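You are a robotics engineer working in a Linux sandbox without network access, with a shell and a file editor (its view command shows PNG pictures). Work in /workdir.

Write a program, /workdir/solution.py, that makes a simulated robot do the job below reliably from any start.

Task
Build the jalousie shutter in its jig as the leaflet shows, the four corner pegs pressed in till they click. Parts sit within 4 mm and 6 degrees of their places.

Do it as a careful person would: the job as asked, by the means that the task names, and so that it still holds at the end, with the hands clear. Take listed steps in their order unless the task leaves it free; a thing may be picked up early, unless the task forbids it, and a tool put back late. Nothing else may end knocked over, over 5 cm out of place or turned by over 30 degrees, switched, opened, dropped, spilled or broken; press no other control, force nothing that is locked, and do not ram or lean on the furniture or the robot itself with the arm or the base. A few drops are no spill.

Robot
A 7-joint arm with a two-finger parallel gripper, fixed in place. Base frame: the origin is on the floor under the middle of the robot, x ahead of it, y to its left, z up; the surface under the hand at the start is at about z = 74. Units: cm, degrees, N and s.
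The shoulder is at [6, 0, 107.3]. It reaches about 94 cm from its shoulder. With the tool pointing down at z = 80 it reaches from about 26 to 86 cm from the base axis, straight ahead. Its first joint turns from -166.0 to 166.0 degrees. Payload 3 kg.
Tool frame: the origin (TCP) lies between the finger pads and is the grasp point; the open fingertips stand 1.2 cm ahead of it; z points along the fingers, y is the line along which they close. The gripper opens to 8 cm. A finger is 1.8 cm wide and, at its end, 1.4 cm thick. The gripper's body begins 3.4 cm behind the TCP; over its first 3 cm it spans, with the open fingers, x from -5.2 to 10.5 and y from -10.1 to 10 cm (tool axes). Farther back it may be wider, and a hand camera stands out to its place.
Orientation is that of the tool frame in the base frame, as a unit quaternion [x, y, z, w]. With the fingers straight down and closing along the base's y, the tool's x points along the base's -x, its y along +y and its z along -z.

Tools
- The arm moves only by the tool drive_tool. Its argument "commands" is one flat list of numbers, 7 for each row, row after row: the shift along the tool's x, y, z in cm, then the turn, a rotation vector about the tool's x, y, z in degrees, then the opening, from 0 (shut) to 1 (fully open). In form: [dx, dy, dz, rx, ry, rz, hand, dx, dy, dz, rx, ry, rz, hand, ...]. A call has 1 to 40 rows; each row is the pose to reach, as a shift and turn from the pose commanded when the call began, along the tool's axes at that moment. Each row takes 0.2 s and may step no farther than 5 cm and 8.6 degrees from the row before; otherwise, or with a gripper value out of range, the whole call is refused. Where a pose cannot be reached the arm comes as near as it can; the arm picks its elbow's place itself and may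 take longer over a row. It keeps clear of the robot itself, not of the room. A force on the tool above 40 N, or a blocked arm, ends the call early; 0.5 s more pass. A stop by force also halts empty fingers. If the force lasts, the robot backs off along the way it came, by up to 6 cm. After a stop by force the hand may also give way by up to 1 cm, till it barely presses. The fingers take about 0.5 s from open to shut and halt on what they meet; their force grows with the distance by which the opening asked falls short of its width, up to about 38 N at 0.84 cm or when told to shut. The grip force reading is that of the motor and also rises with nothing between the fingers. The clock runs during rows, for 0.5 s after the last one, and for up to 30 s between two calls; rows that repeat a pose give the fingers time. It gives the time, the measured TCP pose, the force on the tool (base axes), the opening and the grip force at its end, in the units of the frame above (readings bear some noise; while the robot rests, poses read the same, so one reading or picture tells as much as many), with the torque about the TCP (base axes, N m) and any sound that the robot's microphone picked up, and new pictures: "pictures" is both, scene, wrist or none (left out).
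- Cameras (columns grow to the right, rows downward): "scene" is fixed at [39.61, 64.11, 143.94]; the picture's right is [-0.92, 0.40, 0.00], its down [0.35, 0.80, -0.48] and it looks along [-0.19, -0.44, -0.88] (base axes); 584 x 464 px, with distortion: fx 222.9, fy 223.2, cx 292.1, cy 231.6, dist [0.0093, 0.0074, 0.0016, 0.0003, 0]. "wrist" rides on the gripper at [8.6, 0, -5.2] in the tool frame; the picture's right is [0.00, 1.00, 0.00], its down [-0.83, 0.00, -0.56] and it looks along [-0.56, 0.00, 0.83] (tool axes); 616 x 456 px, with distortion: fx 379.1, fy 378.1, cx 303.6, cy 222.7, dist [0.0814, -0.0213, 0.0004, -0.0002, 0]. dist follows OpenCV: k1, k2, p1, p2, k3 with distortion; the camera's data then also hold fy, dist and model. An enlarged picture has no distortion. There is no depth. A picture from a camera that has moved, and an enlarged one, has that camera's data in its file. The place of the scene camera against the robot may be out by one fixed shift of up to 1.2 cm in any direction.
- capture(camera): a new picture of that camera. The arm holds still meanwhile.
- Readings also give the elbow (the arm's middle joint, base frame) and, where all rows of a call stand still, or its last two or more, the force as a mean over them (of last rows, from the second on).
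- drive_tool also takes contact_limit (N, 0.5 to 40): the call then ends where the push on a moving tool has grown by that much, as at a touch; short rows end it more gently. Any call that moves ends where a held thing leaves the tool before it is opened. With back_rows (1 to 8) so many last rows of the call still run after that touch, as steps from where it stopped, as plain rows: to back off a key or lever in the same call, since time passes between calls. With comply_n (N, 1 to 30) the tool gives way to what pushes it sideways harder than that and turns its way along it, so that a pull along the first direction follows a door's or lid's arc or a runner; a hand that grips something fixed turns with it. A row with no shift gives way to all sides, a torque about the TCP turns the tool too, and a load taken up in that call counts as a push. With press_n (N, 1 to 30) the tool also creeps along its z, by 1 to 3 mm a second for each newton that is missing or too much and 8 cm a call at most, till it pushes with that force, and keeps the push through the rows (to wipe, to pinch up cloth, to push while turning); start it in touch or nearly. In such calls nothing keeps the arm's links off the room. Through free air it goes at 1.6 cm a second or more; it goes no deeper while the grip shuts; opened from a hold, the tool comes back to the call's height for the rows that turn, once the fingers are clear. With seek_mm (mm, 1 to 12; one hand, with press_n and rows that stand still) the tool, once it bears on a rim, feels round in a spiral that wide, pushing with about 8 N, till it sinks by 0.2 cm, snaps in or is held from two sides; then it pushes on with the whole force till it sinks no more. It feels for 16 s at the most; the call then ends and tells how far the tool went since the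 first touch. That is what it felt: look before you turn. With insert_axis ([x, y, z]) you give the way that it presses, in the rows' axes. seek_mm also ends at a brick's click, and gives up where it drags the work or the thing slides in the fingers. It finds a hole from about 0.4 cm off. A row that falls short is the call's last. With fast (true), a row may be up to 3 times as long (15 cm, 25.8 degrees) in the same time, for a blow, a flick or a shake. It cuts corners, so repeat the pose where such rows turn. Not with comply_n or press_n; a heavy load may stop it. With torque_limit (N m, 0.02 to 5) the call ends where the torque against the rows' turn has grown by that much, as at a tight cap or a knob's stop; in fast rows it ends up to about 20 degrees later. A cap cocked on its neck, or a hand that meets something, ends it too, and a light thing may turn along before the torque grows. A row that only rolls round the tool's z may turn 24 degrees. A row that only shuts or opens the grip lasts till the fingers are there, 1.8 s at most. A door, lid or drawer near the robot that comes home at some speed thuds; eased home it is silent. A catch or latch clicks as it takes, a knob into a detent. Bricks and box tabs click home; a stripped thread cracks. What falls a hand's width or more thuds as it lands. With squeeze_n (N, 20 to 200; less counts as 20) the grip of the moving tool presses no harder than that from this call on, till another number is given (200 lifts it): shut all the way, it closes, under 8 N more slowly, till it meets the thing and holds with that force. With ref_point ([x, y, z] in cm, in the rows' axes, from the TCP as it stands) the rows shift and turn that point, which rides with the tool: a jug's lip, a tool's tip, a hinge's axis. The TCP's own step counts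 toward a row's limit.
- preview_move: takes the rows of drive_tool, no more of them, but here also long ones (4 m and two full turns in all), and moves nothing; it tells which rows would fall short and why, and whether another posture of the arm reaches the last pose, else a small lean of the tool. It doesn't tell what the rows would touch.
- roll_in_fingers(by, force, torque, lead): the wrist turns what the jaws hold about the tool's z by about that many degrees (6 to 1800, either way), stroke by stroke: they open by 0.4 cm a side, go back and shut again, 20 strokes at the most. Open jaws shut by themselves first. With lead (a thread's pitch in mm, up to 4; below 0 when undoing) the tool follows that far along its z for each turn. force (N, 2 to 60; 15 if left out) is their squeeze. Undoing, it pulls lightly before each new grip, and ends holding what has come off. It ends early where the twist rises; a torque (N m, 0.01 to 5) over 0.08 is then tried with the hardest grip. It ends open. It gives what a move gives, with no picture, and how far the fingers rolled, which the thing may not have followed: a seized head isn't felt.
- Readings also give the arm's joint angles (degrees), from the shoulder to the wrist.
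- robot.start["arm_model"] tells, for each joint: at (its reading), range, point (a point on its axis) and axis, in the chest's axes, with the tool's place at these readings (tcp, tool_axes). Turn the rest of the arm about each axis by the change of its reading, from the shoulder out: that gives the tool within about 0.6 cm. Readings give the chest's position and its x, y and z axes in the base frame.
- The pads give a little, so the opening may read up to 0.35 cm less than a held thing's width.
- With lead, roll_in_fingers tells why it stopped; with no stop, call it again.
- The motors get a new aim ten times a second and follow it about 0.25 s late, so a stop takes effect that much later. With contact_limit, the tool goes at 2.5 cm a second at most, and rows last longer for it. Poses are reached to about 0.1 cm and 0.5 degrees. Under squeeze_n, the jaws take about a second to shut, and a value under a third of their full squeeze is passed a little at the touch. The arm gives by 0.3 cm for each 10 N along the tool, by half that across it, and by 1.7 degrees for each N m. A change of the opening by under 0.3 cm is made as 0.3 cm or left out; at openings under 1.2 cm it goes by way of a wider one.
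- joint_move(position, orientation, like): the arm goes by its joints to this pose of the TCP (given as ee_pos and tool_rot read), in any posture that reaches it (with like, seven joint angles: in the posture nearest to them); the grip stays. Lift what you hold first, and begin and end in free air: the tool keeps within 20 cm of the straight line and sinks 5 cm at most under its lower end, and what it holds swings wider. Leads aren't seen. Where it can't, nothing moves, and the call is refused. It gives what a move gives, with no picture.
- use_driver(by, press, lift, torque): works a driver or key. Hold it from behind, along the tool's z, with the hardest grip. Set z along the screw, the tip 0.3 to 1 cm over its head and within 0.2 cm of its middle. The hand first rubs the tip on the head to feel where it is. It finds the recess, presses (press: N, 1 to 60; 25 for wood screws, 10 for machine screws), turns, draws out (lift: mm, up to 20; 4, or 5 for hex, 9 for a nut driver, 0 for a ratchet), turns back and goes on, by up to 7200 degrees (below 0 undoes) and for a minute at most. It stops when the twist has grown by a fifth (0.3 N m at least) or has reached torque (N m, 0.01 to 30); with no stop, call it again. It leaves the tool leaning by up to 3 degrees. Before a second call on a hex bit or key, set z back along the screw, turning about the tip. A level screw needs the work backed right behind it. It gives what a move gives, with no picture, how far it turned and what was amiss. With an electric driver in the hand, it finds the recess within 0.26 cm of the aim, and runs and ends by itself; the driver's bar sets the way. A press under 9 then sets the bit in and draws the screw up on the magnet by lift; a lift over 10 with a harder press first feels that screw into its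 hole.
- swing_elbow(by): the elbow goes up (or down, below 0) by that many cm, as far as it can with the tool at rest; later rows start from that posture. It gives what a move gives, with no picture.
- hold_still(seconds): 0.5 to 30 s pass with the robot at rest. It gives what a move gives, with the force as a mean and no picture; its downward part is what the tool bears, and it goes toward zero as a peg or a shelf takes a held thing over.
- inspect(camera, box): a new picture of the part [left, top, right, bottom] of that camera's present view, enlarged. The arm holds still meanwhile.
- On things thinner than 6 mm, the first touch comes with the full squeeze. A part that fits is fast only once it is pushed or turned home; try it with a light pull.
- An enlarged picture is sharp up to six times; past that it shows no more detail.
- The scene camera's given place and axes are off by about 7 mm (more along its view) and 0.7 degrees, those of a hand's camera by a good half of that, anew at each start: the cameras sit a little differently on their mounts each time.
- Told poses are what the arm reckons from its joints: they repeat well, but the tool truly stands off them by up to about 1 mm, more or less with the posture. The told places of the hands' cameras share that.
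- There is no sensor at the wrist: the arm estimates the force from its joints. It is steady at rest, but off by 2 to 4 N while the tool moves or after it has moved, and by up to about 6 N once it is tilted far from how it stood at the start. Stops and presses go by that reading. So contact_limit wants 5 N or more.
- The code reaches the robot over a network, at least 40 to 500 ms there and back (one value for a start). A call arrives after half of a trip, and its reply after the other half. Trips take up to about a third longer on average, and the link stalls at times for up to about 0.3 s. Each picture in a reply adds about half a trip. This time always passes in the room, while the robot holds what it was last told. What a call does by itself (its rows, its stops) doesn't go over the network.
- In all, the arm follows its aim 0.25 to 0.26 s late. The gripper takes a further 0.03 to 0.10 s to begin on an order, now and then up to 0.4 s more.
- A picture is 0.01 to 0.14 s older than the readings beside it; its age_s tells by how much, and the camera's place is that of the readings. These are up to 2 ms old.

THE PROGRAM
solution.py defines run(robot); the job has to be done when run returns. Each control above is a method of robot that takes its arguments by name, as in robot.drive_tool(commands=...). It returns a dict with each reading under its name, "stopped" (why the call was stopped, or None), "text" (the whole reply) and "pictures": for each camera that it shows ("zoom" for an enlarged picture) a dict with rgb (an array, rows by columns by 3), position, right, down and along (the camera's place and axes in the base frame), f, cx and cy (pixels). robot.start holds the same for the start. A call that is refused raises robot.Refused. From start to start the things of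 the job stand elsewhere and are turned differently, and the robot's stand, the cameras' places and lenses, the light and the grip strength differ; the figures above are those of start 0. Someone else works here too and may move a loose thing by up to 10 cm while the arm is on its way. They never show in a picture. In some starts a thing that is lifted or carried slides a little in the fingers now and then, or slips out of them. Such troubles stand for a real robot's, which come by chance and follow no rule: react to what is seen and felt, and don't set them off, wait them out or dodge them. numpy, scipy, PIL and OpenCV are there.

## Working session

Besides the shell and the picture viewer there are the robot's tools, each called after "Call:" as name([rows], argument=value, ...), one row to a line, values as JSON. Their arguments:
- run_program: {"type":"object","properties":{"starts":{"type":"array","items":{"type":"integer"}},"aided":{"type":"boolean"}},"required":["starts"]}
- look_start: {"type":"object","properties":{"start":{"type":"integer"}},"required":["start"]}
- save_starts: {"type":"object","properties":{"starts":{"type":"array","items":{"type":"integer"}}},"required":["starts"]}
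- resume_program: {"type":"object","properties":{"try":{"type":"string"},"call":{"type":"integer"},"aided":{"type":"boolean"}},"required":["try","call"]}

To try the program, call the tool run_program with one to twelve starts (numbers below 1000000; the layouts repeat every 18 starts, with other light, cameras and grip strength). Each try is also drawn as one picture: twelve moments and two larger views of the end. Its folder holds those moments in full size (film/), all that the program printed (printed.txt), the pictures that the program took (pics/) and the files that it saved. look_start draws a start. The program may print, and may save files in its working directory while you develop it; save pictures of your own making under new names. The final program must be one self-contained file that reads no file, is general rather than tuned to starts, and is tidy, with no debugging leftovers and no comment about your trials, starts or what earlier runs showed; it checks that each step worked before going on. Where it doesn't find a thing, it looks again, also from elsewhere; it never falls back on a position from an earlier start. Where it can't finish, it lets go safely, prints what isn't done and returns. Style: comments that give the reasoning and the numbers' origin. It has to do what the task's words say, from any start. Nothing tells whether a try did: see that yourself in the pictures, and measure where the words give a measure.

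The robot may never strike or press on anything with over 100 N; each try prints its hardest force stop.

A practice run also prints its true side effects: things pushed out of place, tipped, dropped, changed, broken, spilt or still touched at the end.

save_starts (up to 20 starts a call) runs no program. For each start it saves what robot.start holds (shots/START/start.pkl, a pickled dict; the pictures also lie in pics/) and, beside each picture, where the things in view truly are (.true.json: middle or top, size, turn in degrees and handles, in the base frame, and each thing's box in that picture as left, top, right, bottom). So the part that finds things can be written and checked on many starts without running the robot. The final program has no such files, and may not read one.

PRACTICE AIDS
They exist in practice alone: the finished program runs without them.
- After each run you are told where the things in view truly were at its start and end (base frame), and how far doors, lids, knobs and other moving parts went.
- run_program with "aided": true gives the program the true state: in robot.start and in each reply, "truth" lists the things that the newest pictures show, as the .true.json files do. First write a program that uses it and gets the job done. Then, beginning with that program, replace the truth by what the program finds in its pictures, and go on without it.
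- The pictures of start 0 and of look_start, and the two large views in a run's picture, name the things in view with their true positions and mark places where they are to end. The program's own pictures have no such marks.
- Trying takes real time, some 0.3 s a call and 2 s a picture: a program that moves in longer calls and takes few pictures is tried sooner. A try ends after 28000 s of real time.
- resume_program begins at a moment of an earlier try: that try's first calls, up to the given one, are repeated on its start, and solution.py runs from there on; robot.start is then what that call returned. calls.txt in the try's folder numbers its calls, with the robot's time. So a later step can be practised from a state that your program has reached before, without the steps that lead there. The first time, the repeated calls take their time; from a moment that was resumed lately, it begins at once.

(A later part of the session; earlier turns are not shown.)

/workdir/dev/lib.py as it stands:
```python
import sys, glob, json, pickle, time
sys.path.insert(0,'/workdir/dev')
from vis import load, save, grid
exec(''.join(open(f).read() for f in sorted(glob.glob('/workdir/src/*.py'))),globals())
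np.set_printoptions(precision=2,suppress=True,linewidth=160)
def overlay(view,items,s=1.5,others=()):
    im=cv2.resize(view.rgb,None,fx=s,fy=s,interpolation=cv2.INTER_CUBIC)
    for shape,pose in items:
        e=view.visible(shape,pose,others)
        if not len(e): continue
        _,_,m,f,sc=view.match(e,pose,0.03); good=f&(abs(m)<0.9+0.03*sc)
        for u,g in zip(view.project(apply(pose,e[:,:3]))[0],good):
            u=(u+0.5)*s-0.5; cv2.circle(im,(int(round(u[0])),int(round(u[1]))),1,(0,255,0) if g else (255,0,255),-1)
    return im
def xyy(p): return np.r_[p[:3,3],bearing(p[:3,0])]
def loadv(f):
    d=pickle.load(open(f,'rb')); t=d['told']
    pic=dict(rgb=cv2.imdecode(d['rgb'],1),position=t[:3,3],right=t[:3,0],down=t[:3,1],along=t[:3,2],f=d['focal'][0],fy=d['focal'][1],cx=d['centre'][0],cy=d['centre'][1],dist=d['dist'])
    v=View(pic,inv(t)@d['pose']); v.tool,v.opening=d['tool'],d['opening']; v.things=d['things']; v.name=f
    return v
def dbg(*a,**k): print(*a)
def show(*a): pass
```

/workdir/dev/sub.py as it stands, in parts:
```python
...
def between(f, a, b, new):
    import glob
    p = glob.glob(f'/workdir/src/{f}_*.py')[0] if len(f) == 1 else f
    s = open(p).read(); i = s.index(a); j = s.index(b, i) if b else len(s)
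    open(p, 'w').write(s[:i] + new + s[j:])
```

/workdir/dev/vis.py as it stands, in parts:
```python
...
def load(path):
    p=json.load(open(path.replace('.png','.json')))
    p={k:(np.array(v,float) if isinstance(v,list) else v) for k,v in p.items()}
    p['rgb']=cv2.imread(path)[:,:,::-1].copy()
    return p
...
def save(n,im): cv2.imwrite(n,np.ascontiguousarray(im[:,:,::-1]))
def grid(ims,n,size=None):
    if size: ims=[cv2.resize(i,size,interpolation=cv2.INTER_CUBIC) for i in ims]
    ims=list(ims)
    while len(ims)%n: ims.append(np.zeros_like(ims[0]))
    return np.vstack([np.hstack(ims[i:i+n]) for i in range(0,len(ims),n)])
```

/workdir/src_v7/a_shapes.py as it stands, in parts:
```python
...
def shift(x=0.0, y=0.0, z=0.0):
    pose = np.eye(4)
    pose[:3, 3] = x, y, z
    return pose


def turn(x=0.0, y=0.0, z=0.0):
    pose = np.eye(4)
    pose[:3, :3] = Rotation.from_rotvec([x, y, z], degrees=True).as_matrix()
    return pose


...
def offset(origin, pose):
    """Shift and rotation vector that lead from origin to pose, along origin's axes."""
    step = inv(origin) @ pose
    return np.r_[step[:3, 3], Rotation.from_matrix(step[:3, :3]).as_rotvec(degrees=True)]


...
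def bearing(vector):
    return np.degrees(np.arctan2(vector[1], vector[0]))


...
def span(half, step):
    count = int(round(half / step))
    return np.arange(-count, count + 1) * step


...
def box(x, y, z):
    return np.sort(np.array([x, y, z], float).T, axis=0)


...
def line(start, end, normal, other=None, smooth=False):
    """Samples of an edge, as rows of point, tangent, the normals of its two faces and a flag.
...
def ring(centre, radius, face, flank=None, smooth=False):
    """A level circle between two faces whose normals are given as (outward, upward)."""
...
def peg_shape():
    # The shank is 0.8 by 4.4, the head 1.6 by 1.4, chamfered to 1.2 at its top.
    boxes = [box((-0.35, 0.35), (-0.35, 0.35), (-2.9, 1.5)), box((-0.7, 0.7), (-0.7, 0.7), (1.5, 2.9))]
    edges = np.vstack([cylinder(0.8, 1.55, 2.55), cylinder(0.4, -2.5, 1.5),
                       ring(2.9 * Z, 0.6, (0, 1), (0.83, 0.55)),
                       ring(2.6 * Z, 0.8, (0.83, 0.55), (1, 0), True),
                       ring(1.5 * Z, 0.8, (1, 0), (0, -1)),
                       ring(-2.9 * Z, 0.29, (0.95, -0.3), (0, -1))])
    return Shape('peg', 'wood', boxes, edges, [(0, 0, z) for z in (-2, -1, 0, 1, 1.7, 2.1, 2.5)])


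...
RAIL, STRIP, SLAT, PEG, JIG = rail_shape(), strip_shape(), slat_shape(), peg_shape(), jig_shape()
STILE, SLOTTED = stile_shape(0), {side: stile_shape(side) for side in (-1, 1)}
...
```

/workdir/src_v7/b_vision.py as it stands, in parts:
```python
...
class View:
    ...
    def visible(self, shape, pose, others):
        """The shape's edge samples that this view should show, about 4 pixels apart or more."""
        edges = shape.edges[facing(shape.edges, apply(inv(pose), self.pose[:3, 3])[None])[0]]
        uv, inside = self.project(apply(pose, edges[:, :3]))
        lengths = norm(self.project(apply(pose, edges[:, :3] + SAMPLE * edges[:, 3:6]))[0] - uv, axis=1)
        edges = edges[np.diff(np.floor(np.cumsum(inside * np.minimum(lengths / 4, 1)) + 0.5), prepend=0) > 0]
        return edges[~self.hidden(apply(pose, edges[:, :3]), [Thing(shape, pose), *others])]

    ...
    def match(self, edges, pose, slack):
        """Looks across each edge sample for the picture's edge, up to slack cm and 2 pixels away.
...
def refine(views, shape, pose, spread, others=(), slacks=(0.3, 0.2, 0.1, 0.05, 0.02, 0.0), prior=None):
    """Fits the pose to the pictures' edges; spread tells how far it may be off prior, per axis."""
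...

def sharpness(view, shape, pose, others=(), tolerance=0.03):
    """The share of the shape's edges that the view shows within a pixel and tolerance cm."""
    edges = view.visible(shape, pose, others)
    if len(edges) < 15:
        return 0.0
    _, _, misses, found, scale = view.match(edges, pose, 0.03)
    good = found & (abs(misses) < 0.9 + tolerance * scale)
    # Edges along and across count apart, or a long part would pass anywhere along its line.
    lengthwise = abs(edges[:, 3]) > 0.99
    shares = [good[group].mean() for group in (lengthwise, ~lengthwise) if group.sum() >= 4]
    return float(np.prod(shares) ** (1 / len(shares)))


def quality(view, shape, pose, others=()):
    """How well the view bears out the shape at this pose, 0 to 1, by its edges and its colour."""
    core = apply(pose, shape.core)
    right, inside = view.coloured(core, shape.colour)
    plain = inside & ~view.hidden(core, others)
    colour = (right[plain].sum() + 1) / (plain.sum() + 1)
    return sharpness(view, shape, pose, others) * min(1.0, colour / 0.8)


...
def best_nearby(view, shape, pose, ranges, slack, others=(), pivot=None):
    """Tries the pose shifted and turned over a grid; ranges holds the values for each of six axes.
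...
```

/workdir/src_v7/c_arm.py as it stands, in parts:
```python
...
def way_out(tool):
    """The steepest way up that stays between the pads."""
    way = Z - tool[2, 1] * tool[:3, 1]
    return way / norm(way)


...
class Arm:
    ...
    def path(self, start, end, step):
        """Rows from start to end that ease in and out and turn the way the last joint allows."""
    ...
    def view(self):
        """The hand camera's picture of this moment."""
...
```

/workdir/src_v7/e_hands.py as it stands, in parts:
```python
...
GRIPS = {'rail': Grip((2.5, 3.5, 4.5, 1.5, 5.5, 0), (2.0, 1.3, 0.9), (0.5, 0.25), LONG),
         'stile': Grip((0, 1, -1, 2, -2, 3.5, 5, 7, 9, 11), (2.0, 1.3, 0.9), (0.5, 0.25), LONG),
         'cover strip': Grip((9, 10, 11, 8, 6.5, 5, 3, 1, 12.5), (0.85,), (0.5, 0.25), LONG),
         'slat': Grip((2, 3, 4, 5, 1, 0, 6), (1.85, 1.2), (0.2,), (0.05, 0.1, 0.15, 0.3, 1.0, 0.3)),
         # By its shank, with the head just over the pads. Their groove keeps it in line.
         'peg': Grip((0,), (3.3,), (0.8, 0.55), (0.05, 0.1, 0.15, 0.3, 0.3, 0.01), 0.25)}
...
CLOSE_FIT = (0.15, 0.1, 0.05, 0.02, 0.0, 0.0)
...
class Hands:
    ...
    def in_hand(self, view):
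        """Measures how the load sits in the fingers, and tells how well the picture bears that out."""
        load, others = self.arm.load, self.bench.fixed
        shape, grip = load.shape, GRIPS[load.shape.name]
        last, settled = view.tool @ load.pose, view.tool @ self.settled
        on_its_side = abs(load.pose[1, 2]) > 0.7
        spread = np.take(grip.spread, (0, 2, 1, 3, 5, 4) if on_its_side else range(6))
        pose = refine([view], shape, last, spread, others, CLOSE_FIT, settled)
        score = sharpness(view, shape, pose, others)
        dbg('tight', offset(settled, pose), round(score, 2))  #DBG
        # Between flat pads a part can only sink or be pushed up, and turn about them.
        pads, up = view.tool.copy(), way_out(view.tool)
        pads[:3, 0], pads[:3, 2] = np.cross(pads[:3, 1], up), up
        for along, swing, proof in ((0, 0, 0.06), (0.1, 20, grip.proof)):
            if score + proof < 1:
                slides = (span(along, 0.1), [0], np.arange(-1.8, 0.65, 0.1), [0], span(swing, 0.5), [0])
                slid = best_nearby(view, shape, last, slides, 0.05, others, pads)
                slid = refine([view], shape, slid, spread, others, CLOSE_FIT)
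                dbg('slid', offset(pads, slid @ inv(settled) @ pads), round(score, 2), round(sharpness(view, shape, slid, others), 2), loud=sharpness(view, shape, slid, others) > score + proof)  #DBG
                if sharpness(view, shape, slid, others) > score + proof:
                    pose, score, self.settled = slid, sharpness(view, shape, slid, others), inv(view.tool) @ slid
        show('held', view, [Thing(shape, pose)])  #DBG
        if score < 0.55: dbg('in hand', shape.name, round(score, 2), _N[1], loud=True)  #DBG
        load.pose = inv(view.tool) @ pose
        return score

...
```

```bash
cd /workdir; ls runs/045_start104/ | grep "^o1[3-6].*jpg" | tr '\n' ' '; cat dev/g.py; cat dev/off.py
```

```text
o130_check.jpg o131_close.jpg o132_held.jpg o133_held.jpg o134_hover.jpg o135_held.jpg o136_hover.jpg o137_held.jpg o138_hover.jpg o139_check.jpg o140_close.jpg o141_held.jpg o142_held.jpg o143_hover.jpg o144_held.jpg o145_hover.jpg o146_held.jpg o147_hover.jpg o148_peg.jpg o149_close.jpg o150_held.jpg o151_held.jpg o152_hover.jpg o153_held.jpg o154_hover.jpg o155_held.jpg o156_hover.jpg o157_held.jpg o158_hover.jpg o159_held.jpg o160_hover.jpg o161_held.jpg o162_hover.jpg o163_peg.jpg o164_peg.jpg o165_peg.jpg o166_survey.jpg o167_hunt.jpg o168_hunt.jpg o169_hunt.jpg import sys,glob; sys.path.insert(0,'/workdir/dev')
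from vis import *
# usage: g.py cols width RUN[:start]/id-or-glob ...   (RUN sticks)
n=int(sys.argv[1]); w=int(sys.argv[2]); ims=[]
for a in sys.argv[3:]:
    if '@' in a:
        r,a=a.split('@'); r,_,s=r.partition(':'); d=glob.glob(f'/workdir/runs/{r}_start{s or "*"}')[0]
    fs=sorted(glob.glob(f'{d}/o{int(a):03d}_*.jpg')) if a.isdigit() else sorted(glob.glob(f'{d}/{a}'))
    for f in fs:
        im=cv2.resize(cv2.imread(f)[:,:,::-1],(w,w*456//616),interpolation=cv2.INTER_AREA)
        cv2.putText(im,d.split('/')[-1]+' '+f.split('/')[-1],(4,14),0,0.45,(255,255,0),1); ims.append(im)
save('/workdir/v/a.png',grid(ims,n))
# offline bench from a saved state
import sys; sys.path.insert(0,'/workdir/dev')
from lib import *
def offline(path):
    d=pickle.load(open(path,'rb'))
    class R:
        start={'chest position':[0,0,107.3],'ee_pos':d['aim'][:3,3],'tool_rot':Rotation.from_matrix(d['aim'][:3,:3]).as_quat()}
    b=Builder(R); n=b.bench; N={'RAIL':RAIL,'STRIP':STRIP,'SLAT':SLAT,'PEG':PEG,'JIG':JIG,'S1':SLOTTED[1],'S-1':SLOTTED[-1],'S0':STILE}
    n.table=d['jig'][2,3]-PLATE; n.jig=Thing(JIG,d['jig']); n.seats={SLAT:d['seats'][0],PEG:d['seats'][1]}
    f=lambda ts:[Thing(N[k] if k in N else holder_shape(SLAT if k=='rack' else PEG,n.seats[SLAT if k=='rack' else PEG]),p) for k,p in ts]
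    n.built,n.loose,n.emptied=f(d['built']),f(d['loose']),f(d.get('emptied',[])); b.arm.shoulder=d['shoulder']; n.area=d['area'] if d['area'].ndim==2 else ConvexHull(d['area'][:,0]).equations
    return b
```

```bash
cd /workdir; cat dev/lib.py | head -30; cat > dev/crop.py <<'E'
# crop.py cols scale RUN_startN@id ... : raw + overlay crops around the fingers
import sys,glob,pickle; sys.path.insert(0,'/workdir/dev')
from vis import *
n=int(sys.argv[1]); s=float(sys.argv[2]); ims=[]; box=(245,130,365,330)
for a in sys.argv[3:]:
    if '@' in a: r,a=a.split('@'); d=f'/workdir/runs/{r}'
    f=glob.glob(f'{d}/o{int(a):03d}_*.pkl')[0]; p=pickle.load(open(f,'rb'))
    raw=cv2.imdecode(p['rgb'],1); ov=cv2.resize(cv2.imread(f[:-3]+'jpg')[:,:,::-1],None,fx=s/1.5,fy=s/1.5)
    raw=cv2.resize(raw,None,fx=s,fy=s,interpolation=cv2.INTER_CUBIC)
    l,t,r_,b=[int(v*s) for v in box]
    for im in (raw,ov):
        im=im[t:b,l:r_].copy(); cv2.putText(im,a,(4,14),0,0.5,(255,255,0),1); ims.append(im)
save('/workdir/v/a.png',grid(ims,n))
E
python3 dev/crop.py 4 2.6 045_start104@141 144 150 153
```

```text
import sys, glob, json, pickle, time
sys.path.insert(0,'/workdir/dev')
from vis import load, save, grid
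exec(''.join(open(f).read() for f in sorted(glob.glob('/workdir/src/*.py'))),globals())
np.set_printoptions(precision=2,suppress=True,linewidth=160)
def overlay(view,items,s=1.5,others=()):
    im=cv2.resize(view.rgb,None,fx=s,fy=s,interpolation=cv2.INTER_CUBIC)
    for shape,pose in items:
        e=view.visible(shape,pose,others)
        if not len(e): continue
        _,_,m,f,sc=view.match(e,pose,0.03); good=f&(abs(m)<0.9+0.03*sc)
        for u,g in zip(view.project(apply(pose,e[:,:3]))[0],good):
            u=(u+0.5)*s-0.5; cv2.circle(im,(int(round(u[0])),int(round(u[1]))),1,(0,255,0) if g else (255,0,255),-1)
    return im
def xyy(p): return np.r_[p[:3,3],bearing(p[:3,0])]
def loadv(f):
    d=pickle.load(open(f,'rb')); t=d['told']
    pic=dict(rgb=cv2.imdecode(d['rgb'],1),position=t[:3,3],right=t[:3,0],down=t[:3,1],along=t[:3,2],f=d['focal'][0],fy=d['focal'][1],cx=d['centre'][0],cy=d['centre'][1],dist=d['dist'])
    v=View(pic,inv(t)@d['pose']); v.tool,v.opening=d['tool'],d['opening']; v.things=d['things']; v.name=f
    return v
def dbg(*a,**k): print(*a)
def show(*a): pass
```

View /workdir/v/a.png

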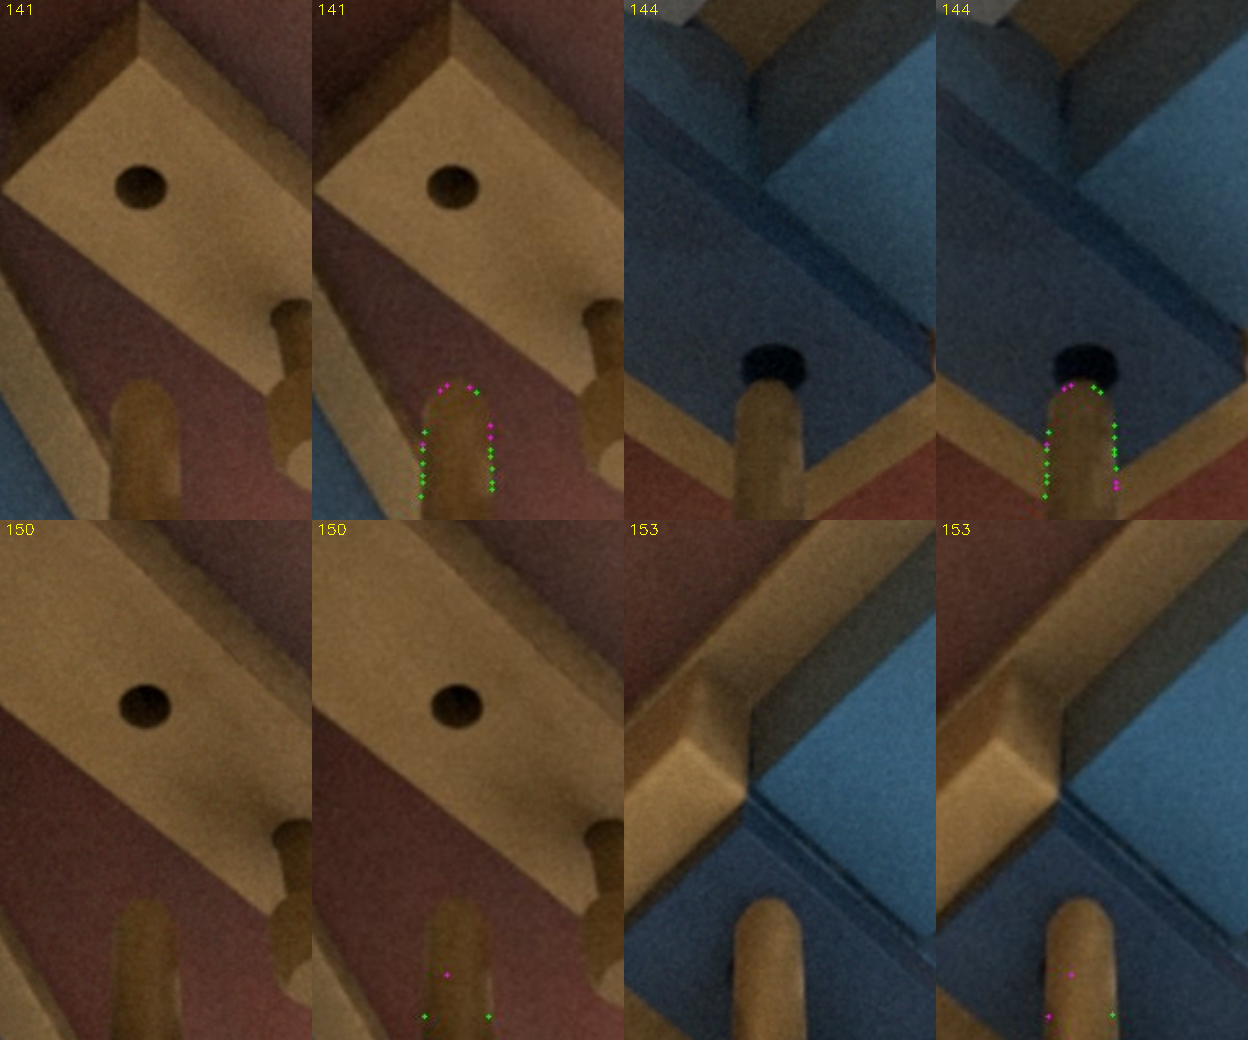

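```bash
cd /workdir; sed -i 's/box=(245,130,365,330)/box=(215,256,395,456)/' dev/crop.py; python3 dev/crop.py 4 2.0 045_start104@141 144 150 153 045_start102@$(ls runs/045_start102 | grep held.pkl | tail -2 | head -1 | cut -c2-4) 045_start106@$(ls runs/045_start106 | grep held.pkl | tail -2 | head -1| cut -c2-4)
```

```text
(no output)
```

View /workdir/v/a.png

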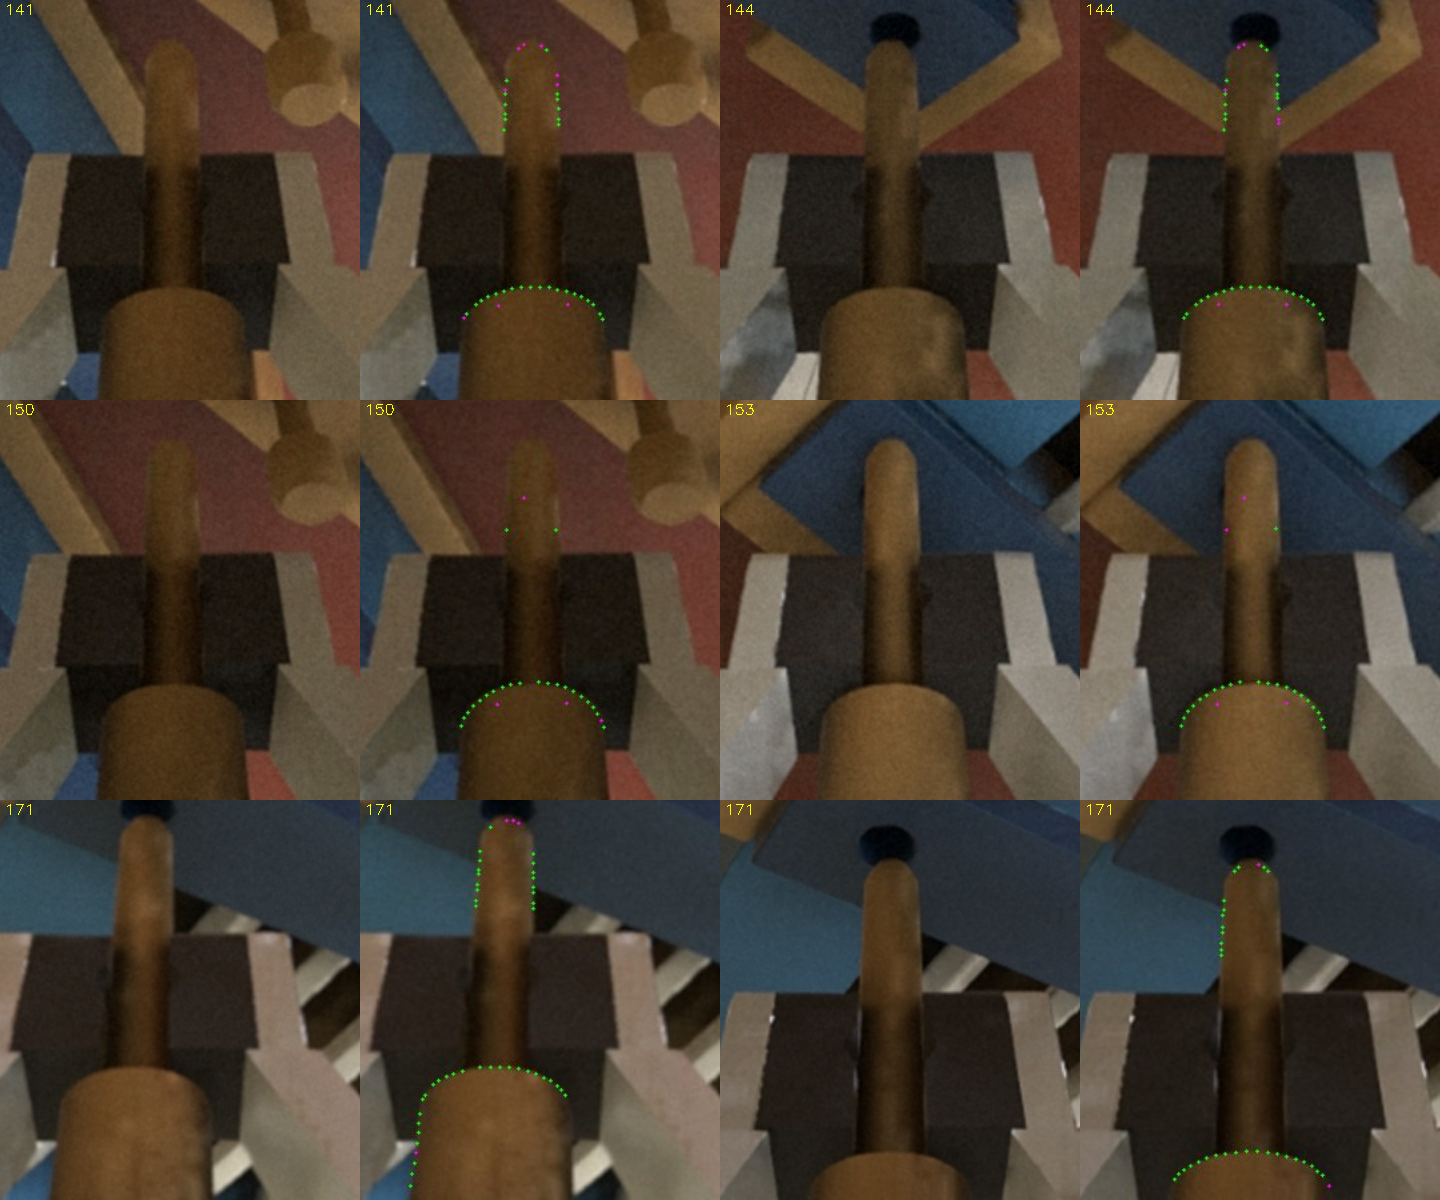

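```bash
cd /workdir; python3 - <<'E'
import sys; sys.path.insert(0,'/workdir/dev'); from sub import *
sub('a', """    boxes = [box((-0.35, 0.35), (-0.35, 0.35), (-2.9, 1.5)), box((-0.7, 0.7), (-0.7, 0.7), (1.5, 2.9))]
""", """    boxes = [box((-x, x), (-y, y), (1.5, 2.9)) for x, y in ((0.8, 0.3), (0.6, 0.6), (0.3, 0.8))]
    boxes.append(box((-0.3, 0.3), (-0.3, 0.3), (-2.9, 1.5)))
""")
E
cat > dev/pegfit.py <<'E'
from lib import *
rows=[]
for d in sorted(glob.glob('/workdir/runs/04[45]_*')+glob.glob('/workdir/runs/02[13]_*')):
    fs=sorted(glob.glob(d+'/o*_held.pkl')); 
    for i,f in enumerate(fs):
        p=pickle.load(open(f,'rb'))
        if p['things'][0][0]!='peg': continue
        if '104' in d and int(f.split('/')[-1][1:4])>153: continue
        v=loadv(f); pose=v.things[0][1]; rel=inv(v.tool)@pose
        up=v.tool@shift(0,0,0.8)@turn(y=180); up=up@turn(z=bearing((inv(up)@pose)[:3,0]))
        q=refine([v],PEG,best_nearby(v,PEG,up,([0],[0],np.arange(-.6,.6,.05),[0],[0],[0]),0.05),[0.05,0.05,0.15,0.3,0.3,0.01],(),CLOSE_FIT)
        e=v.visible(PEG,q,()); pts,g,m,fo,sc=v.match(e,q,0.08)
        gz=g@(inv(v.pose)@q)[:3,2]
        tip=(e[:,2]<-2.8)&fo&(abs(gz)>8); rim=(abs(e[:,2]-1.5)<0.01)&fo&(abs(gz)>8)
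        rows.append((np.median(m[tip]/gz[tip]) if tip.any() else np.nan,np.median(m[rim]/gz[rim]) if rim.any() else np.nan,offset(up,q)[2],sharpness(v,PEG,q),len(e)))
    r=np.array(rows); rows=[]
    if len(r): print(d[-12:],len(r),'tip',np.nanmedian(r[:,0]).round(3),np.nanmin(r[:,0]).round(2),np.nanmax(r[:,0]).round(2),'rim',np.nanmedian(r[:,1]).round(3),'z',r[:,2].min().round(2),r[:,2].max().round(2),'sharp',r[:,3].min().round(2),np.median(r[:,3]).round(2),'n',r[:,4].min(),r[:,4].max())
E
cd dev; python3 pegfit.py 2>&1 | grep -v Warn
```

```text
s/021_start1 16 tip -0.039 -0.36 0.13 rim 0.0 z -0.13 0.05 sharp 0.42 0.88 n 38.0 55.0
s/021_start3 16 tip -0.074 -0.31 0.22 rim 0.0 z -0.07 0.08 sharp 0.47 0.88 n 46.0 51.0
s/021_start4 16 tip -0.06 -0.26 0.17 rim 0.0 z -0.03 0.08 sharp 0.55 0.98 n 50.0 53.0
s/021_start5 17 tip 0.003 -0.37 0.22 rim 0.057 z -0.26 0.01 sharp 0.41 0.71 n 65.0 79.0
/023_start10 16 tip -0.035 -0.06 0.26 rim 0.001 z 0.06 0.22 sharp 0.6 0.86 n 55.0 60.0
/023_start11 16 tip -0.062 -0.26 0.18 rim -0.0 z 0.11 0.17 sharp 0.55 0.92 n 50.0 53.0
s/023_start6 8 tip -0.028 -0.32 -0.02 rim -0.001 z 0.16 0.19 sharp 0.51 0.78 n 53.0 54.0
s/023_start7 16 tip -0.079 -0.25 0.15 rim 0.001 z 0.1 0.14 sharp 0.53 0.91 n 46.0 49.0
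s/023_start8 16 tip -0.068 -0.1 0.06 rim 0.0 z 0.09 0.2 sharp 0.39 0.85 n 46.0 47.0
s/023_start9 16 tip -0.078 -0.3 0.11 rim -0.0 z 0.15 0.2 sharp 0.51 0.91 n 47.0 49.0
/044_start15 22 tip -0.087 -0.2 0.28 rim 0.0 z 0.08 0.63 sharp 0.54 0.91 n 47.0 52.0
/044_start17 16 tip -0.047 -0.14 -0.02 rim 0.001 z 0.08 0.18 sharp 0.4 0.68 n 44.0 48.0
/044_start18 16 tip -0.041 -0.24 -0.02 rim 0.001 z -0.03 0.17 sharp 0.58 0.91 n 58.0 66.0
/044_start20 16 tip -0.07 -0.1 -0.02 rim -0.0 z 0.04 0.12 sharp 0.56 0.91 n 53.0 57.0
/044_start22 16 tip -0.074 -0.09 0.14 rim 0.001 z 0.03 0.13 sharp 0.47 0.98 n 46.0 48.0
/044_start30 16 tip -0.072 -0.15 -0.05 rim 0.0 z 0.11 0.16 sharp 0.57 0.98 n 50.0 51.0
045_start102 16 tip -0.059 -0.1 0.16 rim 0.0 z 0.06 0.18 sharp 0.61 0.91 n 55.0 58.0
045_start103 16 tip -0.094 -0.14 -0.04 rim -0.0 z 0.04 0.14 sharp 0.63 0.92 n 53.0 59.0
045_start104 7 tip -0.066 -0.09 -0.04 rim -0.0 z 0.11 0.15 sharp 0.54 0.81 n 52.0 55.0
045_start106 16 tip -0.065 -0.13 -0.05 rim 0.001 z 0.13 0.18 sharp 0.44 0.95 n 43.0 45.0
045_start109 16 tip -0.1 -0.21 -0.05 rim 0.0 z 0.08 0.15 sharp 0.51 0.93 n 47.0 53.0
045_start114 16 tip -0.07 -0.11 -0.01 rim 0.0 z 0.05 0.14 sharp 0.49 0.9 n 47.0 52.0
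```

```bash
cd /workdir; python3 - <<'E'
import sys; sys.path.insert(0,'/workdir/dev'); from sub import *
sub('a', "ring(-2.9 * Z, 0.29, (0.95, -0.3), (0, -1))", "ring(-2.9 * Z, 0.23, (0.92, -0.39), (0, -1))")
between('b', "def sharpness(", "def quality(", '''def confirmed(view, shape, pose, others, tolerance=0.03):
    """The edge samples that should show, and which of them the view has within a pixel and tolerance cm."""
    edges = view.visible(shape, pose, others)
    if len(edges) < 15:
        return edges, np.zeros(len(edges), bool)
    _, _, misses, found, scale = view.match(edges, pose, 0.03)
    return edges, found & (abs(misses) < 0.9 + tolerance * scale)


def sharpness(view, shape, pose, others=(), tolerance=0.03):
    """The share of the shape's edges that the view confirms."""
    edges, good = confirmed(view, shape, pose, others, tolerance)
    # Edges along and across count apart, or a long part would pass anywhere along its line.
    lengthwise = abs(edges[:, 3]) > 0.99
    shares = [good[group].mean() for group in (lengthwise, ~lengthwise) if group.sum() >= 4]
    return float(np.prod(shares) ** (1 / len(shares))) if shares else 0.0


''')
sub('e', """                if sharpness(view, shape, slid, others) > score + proof:
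                    pose, score, self.settled = slid, sharpness(view, shape, slid, others), inv(view.tool) @ slid
""", """                # A pose that merely hides the faint edges has a better share too, so it must explain more.
                gain = sharpness(view, shape, slid, others) - score
                old, new = (confirmed(view, shape, either, others)[1].sum() for either in (pose, slid))
                dbg('count', old, new, loud=gain > proof and new <= old)  #DBG
                if gain > proof and new > old:
                    pose, score, self.settled = slid, score + gain, inv(view.tool) @ slid
""")
E
cat > dev/pegfit2.py <<'E'
from lib import *
def dbg(*a,**k): pass
for d in sorted(glob.glob('/workdir/runs/04[45]_*')+glob.glob('/workdir/runs/02[13]_*')):
    fs=sorted(glob.glob(d+'/o*_held.pkl')); out=[]
    for i,f in enumerate(fs):
        p=pickle.load(open(f,'rb'))
        if p['things'][0][0]!='peg': continue
        if '104' in d and int(f.split('/')[-1][1:4])>153: continue
        v=loadv(f); pose=v.things[0][1]
        up=v.tool@shift(0,0,0.8)@turn(y=180); up=up@turn(z=bearing((inv(up)@pose)[:3,0]))
        if v.tool[2,3]<82.6: continue
        sp=GRIPS['peg'].spread
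        q=refine([v],PEG,up,sp,(),CLOSE_FIT); s=sharpness(v,PEG,q); n=confirmed(v,PEG,q,())[1].sum()
        pads,u=v.tool.copy(),way_out(v.tool); pads[:3,0],pads[:3,2]=np.cross(pads[:3,1],u),u
        sl=best_nearby(v,PEG,up,(span(.1,.1),[0],np.arange(-1.8,.65,.1),[0],span(20,.5),[0]),0.05,(),pads)
        sl=refine([v],PEG,sl,sp,(),CLOSE_FIT); s2=sharpness(v,PEG,sl); n2=confirmed(v,PEG,sl,())[1].sum()
        out.append((s,s2-s,n,n2-n,offset(pads,sl@inv(up)@pads)[4]))
    r=np.array(out)
    if len(r): k=r[:,1].argmax(); print(d[-12:],len(r),'sharp',r[:,0].min().round(2),np.median(r[:,0]).round(2),'worst',r[k], 'maxcount',r[:,3].max(),'swings',r[abs(r[:,4])>4,4])
E
cd dev; python3 pegfit2.py 2>&1 | grep -v Warn
```

```text
s/021_start1 12 sharp 0.75 0.94 worst [ 0.75  0.04 36.    2.    0.5 ] maxcount 7.0 swings [ 4.5   4.51 -7.  ]
s/021_start3 12 sharp 0.81 0.88 worst [ 0.84  0.1  41.    5.    1.49] maxcount 9.0 swings [ 4.5   4.98 -8.5 ]
s/021_start4 12 sharp 0.88 0.96 worst [ 0.88  0.08 44.    3.    0.5 ] maxcount 5.0 swings []
s/021_start5 13 sharp 0.47 0.64 worst [ 0.51  0.27 34.    8.   -0.01] maxcount 8.0 swings [  4.98  -6.    -4.5  -11.49  -5.  ]
/023_start10 12 sharp 0.78 0.91 worst [ 0.91  0.07 50.    5.    1.01] maxcount 8.0 swings [5.49 5.49 5.49 6.  ]
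/023_start11 12 sharp 0.9 0.92 worst [ 0.9  0.1 45.   2.   1.5] maxcount 6.0 swings [5.5 5.5 5.5]
s/023_start6 6 sharp 0.74 0.78 worst [ 0.82  0.09 42.   10.    9.  ] maxcount 10.0 swings [  9.    10.49   9.   -11.  ]
s/023_start7 12 sharp 0.89 0.92 worst [ 0.91  0.09 41.    8.    5.49] maxcount 8.0 swings [ 5.49  5.5   5.49 -8.5 ]
s/023_start8 12 sharp 0.5 0.88 worst [ 0.5   0.21 23.    4.   -8.99] maxcount 8.0 swings [-8.    5.    5.   -8.99]
s/023_start9 12 sharp 0.61 0.92 worst [ 0.61  0.28 30.    4.   -6.  ] maxcount 4.0 swings [ -6.     4.5   -7.    -6.5   -6.5  -12.    -4.49  -6.98]
/044_start15 16 sharp 0.45 0.94 worst [ 0.45  0.53 23.   28.    8.5 ] maxcount 28.0 swings [8.5  8.98]
/044_start17 12 sharp 0.57 0.75 worst [  0.57   0.27  27.    -5.   -19.  ] maxcount 7.0 swings [ -6.    10.49 -18.   -19.  ]
/044_start18 12 sharp 0.82 0.88 worst [ 0.93  0.07 52.    3.    1.99] maxcount 5.0 swings [6.99]
/044_start20 12 sharp 0.85 0.92 worst [ 0.91  0.07 51.    3.    2.  ] maxcount 6.0 swings []
/044_start22 12 sharp 0.91 0.95 worst [ 0.91  0.09 43.    5.    1.52] maxcount 6.0 swings []
/044_start30 12 sharp 0.94 0.96 worst [ 0.94  0.06 46.    4.    1.  ] maxcount 5.0 swings [-4.49]
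045_start102 12 sharp 0.78 0.9 worst [ 0.83  0.09 47.    5.    1.5 ] maxcount 7.0 swings []
045_start103 12 sharp 0.83 0.92 worst [ 0.83  0.08 45.    5.    2.5 ] maxcount 9.0 swings []
045_start104 6 sharp 0.61 0.76 worst [  0.61   0.27  33.    -1.   -14.  ] maxcount 7.0 swings [-12.5 -14. ]
045_start106 12 sharp 0.59 0.89 worst [ 0.59  0.41 26.   17.    2.99] maxcount 17.0 swings []
045_start109 12 sharp 0.93 0.93 worst [ 0.93  0.07 44.    4.    2.48] maxcount 5.0 swings [-5.]
045_start114 12 sharp 0.8 0.91 worst [ 0.86  0.05 38.    4.    1.5 ] maxcount 4.0 swings [9.49]
```

```bash
cd /workdir/dev; cat > slides.py <<'E'
from lib import *
def dbg(*a,**k): pass
for d in sorted(glob.glob('/workdir/runs/04[345]_*')):
    prev=None
    for f in sorted(glob.glob(d+'/o*_*.pkl')):
        if 'close' in f: prev=None
        if 'held' not in f: continue
        p=pickle.load(open(f,'rb')); name,pose=p['things'][0]; rel=inv(p['tool'])@pose
        if prev is not None and name!='peg':
            o=offset(prev,rel)
            if norm(o[:3])>0.2 or norm(o[3:])>1.0:
                v=loadv(f); sh={'rail':RAIL,'stile':STILE,'slat':SLAT,'cover strip':STRIP}[name]
                q=refine([v],sh,v.tool@prev,GRIPS[name].spread,(),CLOSE_FIT)
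                a,b=(confirmed(v,sh,x,())[1].sum() for x in (q,pose)); g=sharpness(v,sh,pose)-sharpness(v,sh,q)
                if g>0.06: print(d[-12:],f[-13:-9],name,o,'gain',round(g,2),a,b,round(b/max(a,1),2),'left',offset(q,pose))
        prev=rel
E
python3 slides.py
```

```text
/043_start12 o083 slat [ 0.03  0.01 -0.53 -0.   -0.29 -0.09] gain 0.12 147 135 0.92 left [ 0.04  0.02 -0.48 -0.   -0.18 -0.06]
/043_start12 o128 cover strip [-0.09 -0.03 -1.18  0.02  7.31 -0.16] gain 0.63 92 245 2.66 left [-0.1  -0.03 -1.44  0.02  8.08 -0.18]
/044_start17 o083 slat [ 0.02  0.05 -0.43 -0.1   0.35  0.03] gain 0.13 138 116 0.84 left [ 0.03  0.05 -0.41 -0.17  0.4   0.1 ]
/044_start18 o069 slat [ 0.   -0.01  0.28  0.01  0.35 -0.06] gain 0.08 135 146 1.08 left [0.   0.   0.27 0.01 0.43 0.07]
/044_start22 o050 stile [ 0.17 -0.    0.   -0.   -3.68 -0.05] gain 0.64 27 101 3.74 left [ 0.17 -0.03 -0.06  0.   -3.63 -0.06]
/044_start22 o052 stile [ 0.07  0.    0.03 -0.01 -3.63 -0.02] gain 0.66 21 82 3.9 left [ 0.07 -0.02 -0.03 -0.   -3.89 -0.01]
/044_start22 o112 slat [-0.24 -0.03 -1.03  0.15 13.98 -0.03] gain 0.15 120 124 1.03 left [-0.24  0.01 -1.01  0.11 14.07  0.04]
045_start103 o107 slat [ 0.06  0.   -0.   -0.04 -3.54 -0.13] gain 0.11 141 155 1.1 left [ 0.06  0.   -0.01 -0.06 -3.57 -0.11]
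045_start103 o118 slat [ 0.06  0.01  0.04  0.03 -3.1  -0.08] gain 0.13 137 130 0.95 left [ 0.07  0.02  0.03 -0.   -3.12 -0.01]
045_start109 o079 slat [-0.01  0.   -0.38 -0.01  0.16  0.03] gain 0.12 150 141 0.94 left [-0.01  0.   -0.32 -0.02  0.31  0.02]
045_start109 o143 slat [-0.08  0.01 -0.25  0.05  2.65 -0.02] gain 0.09 114 126 1.11 left [-0.05  0.   -0.17  0.04  2.25 -0.03]
```

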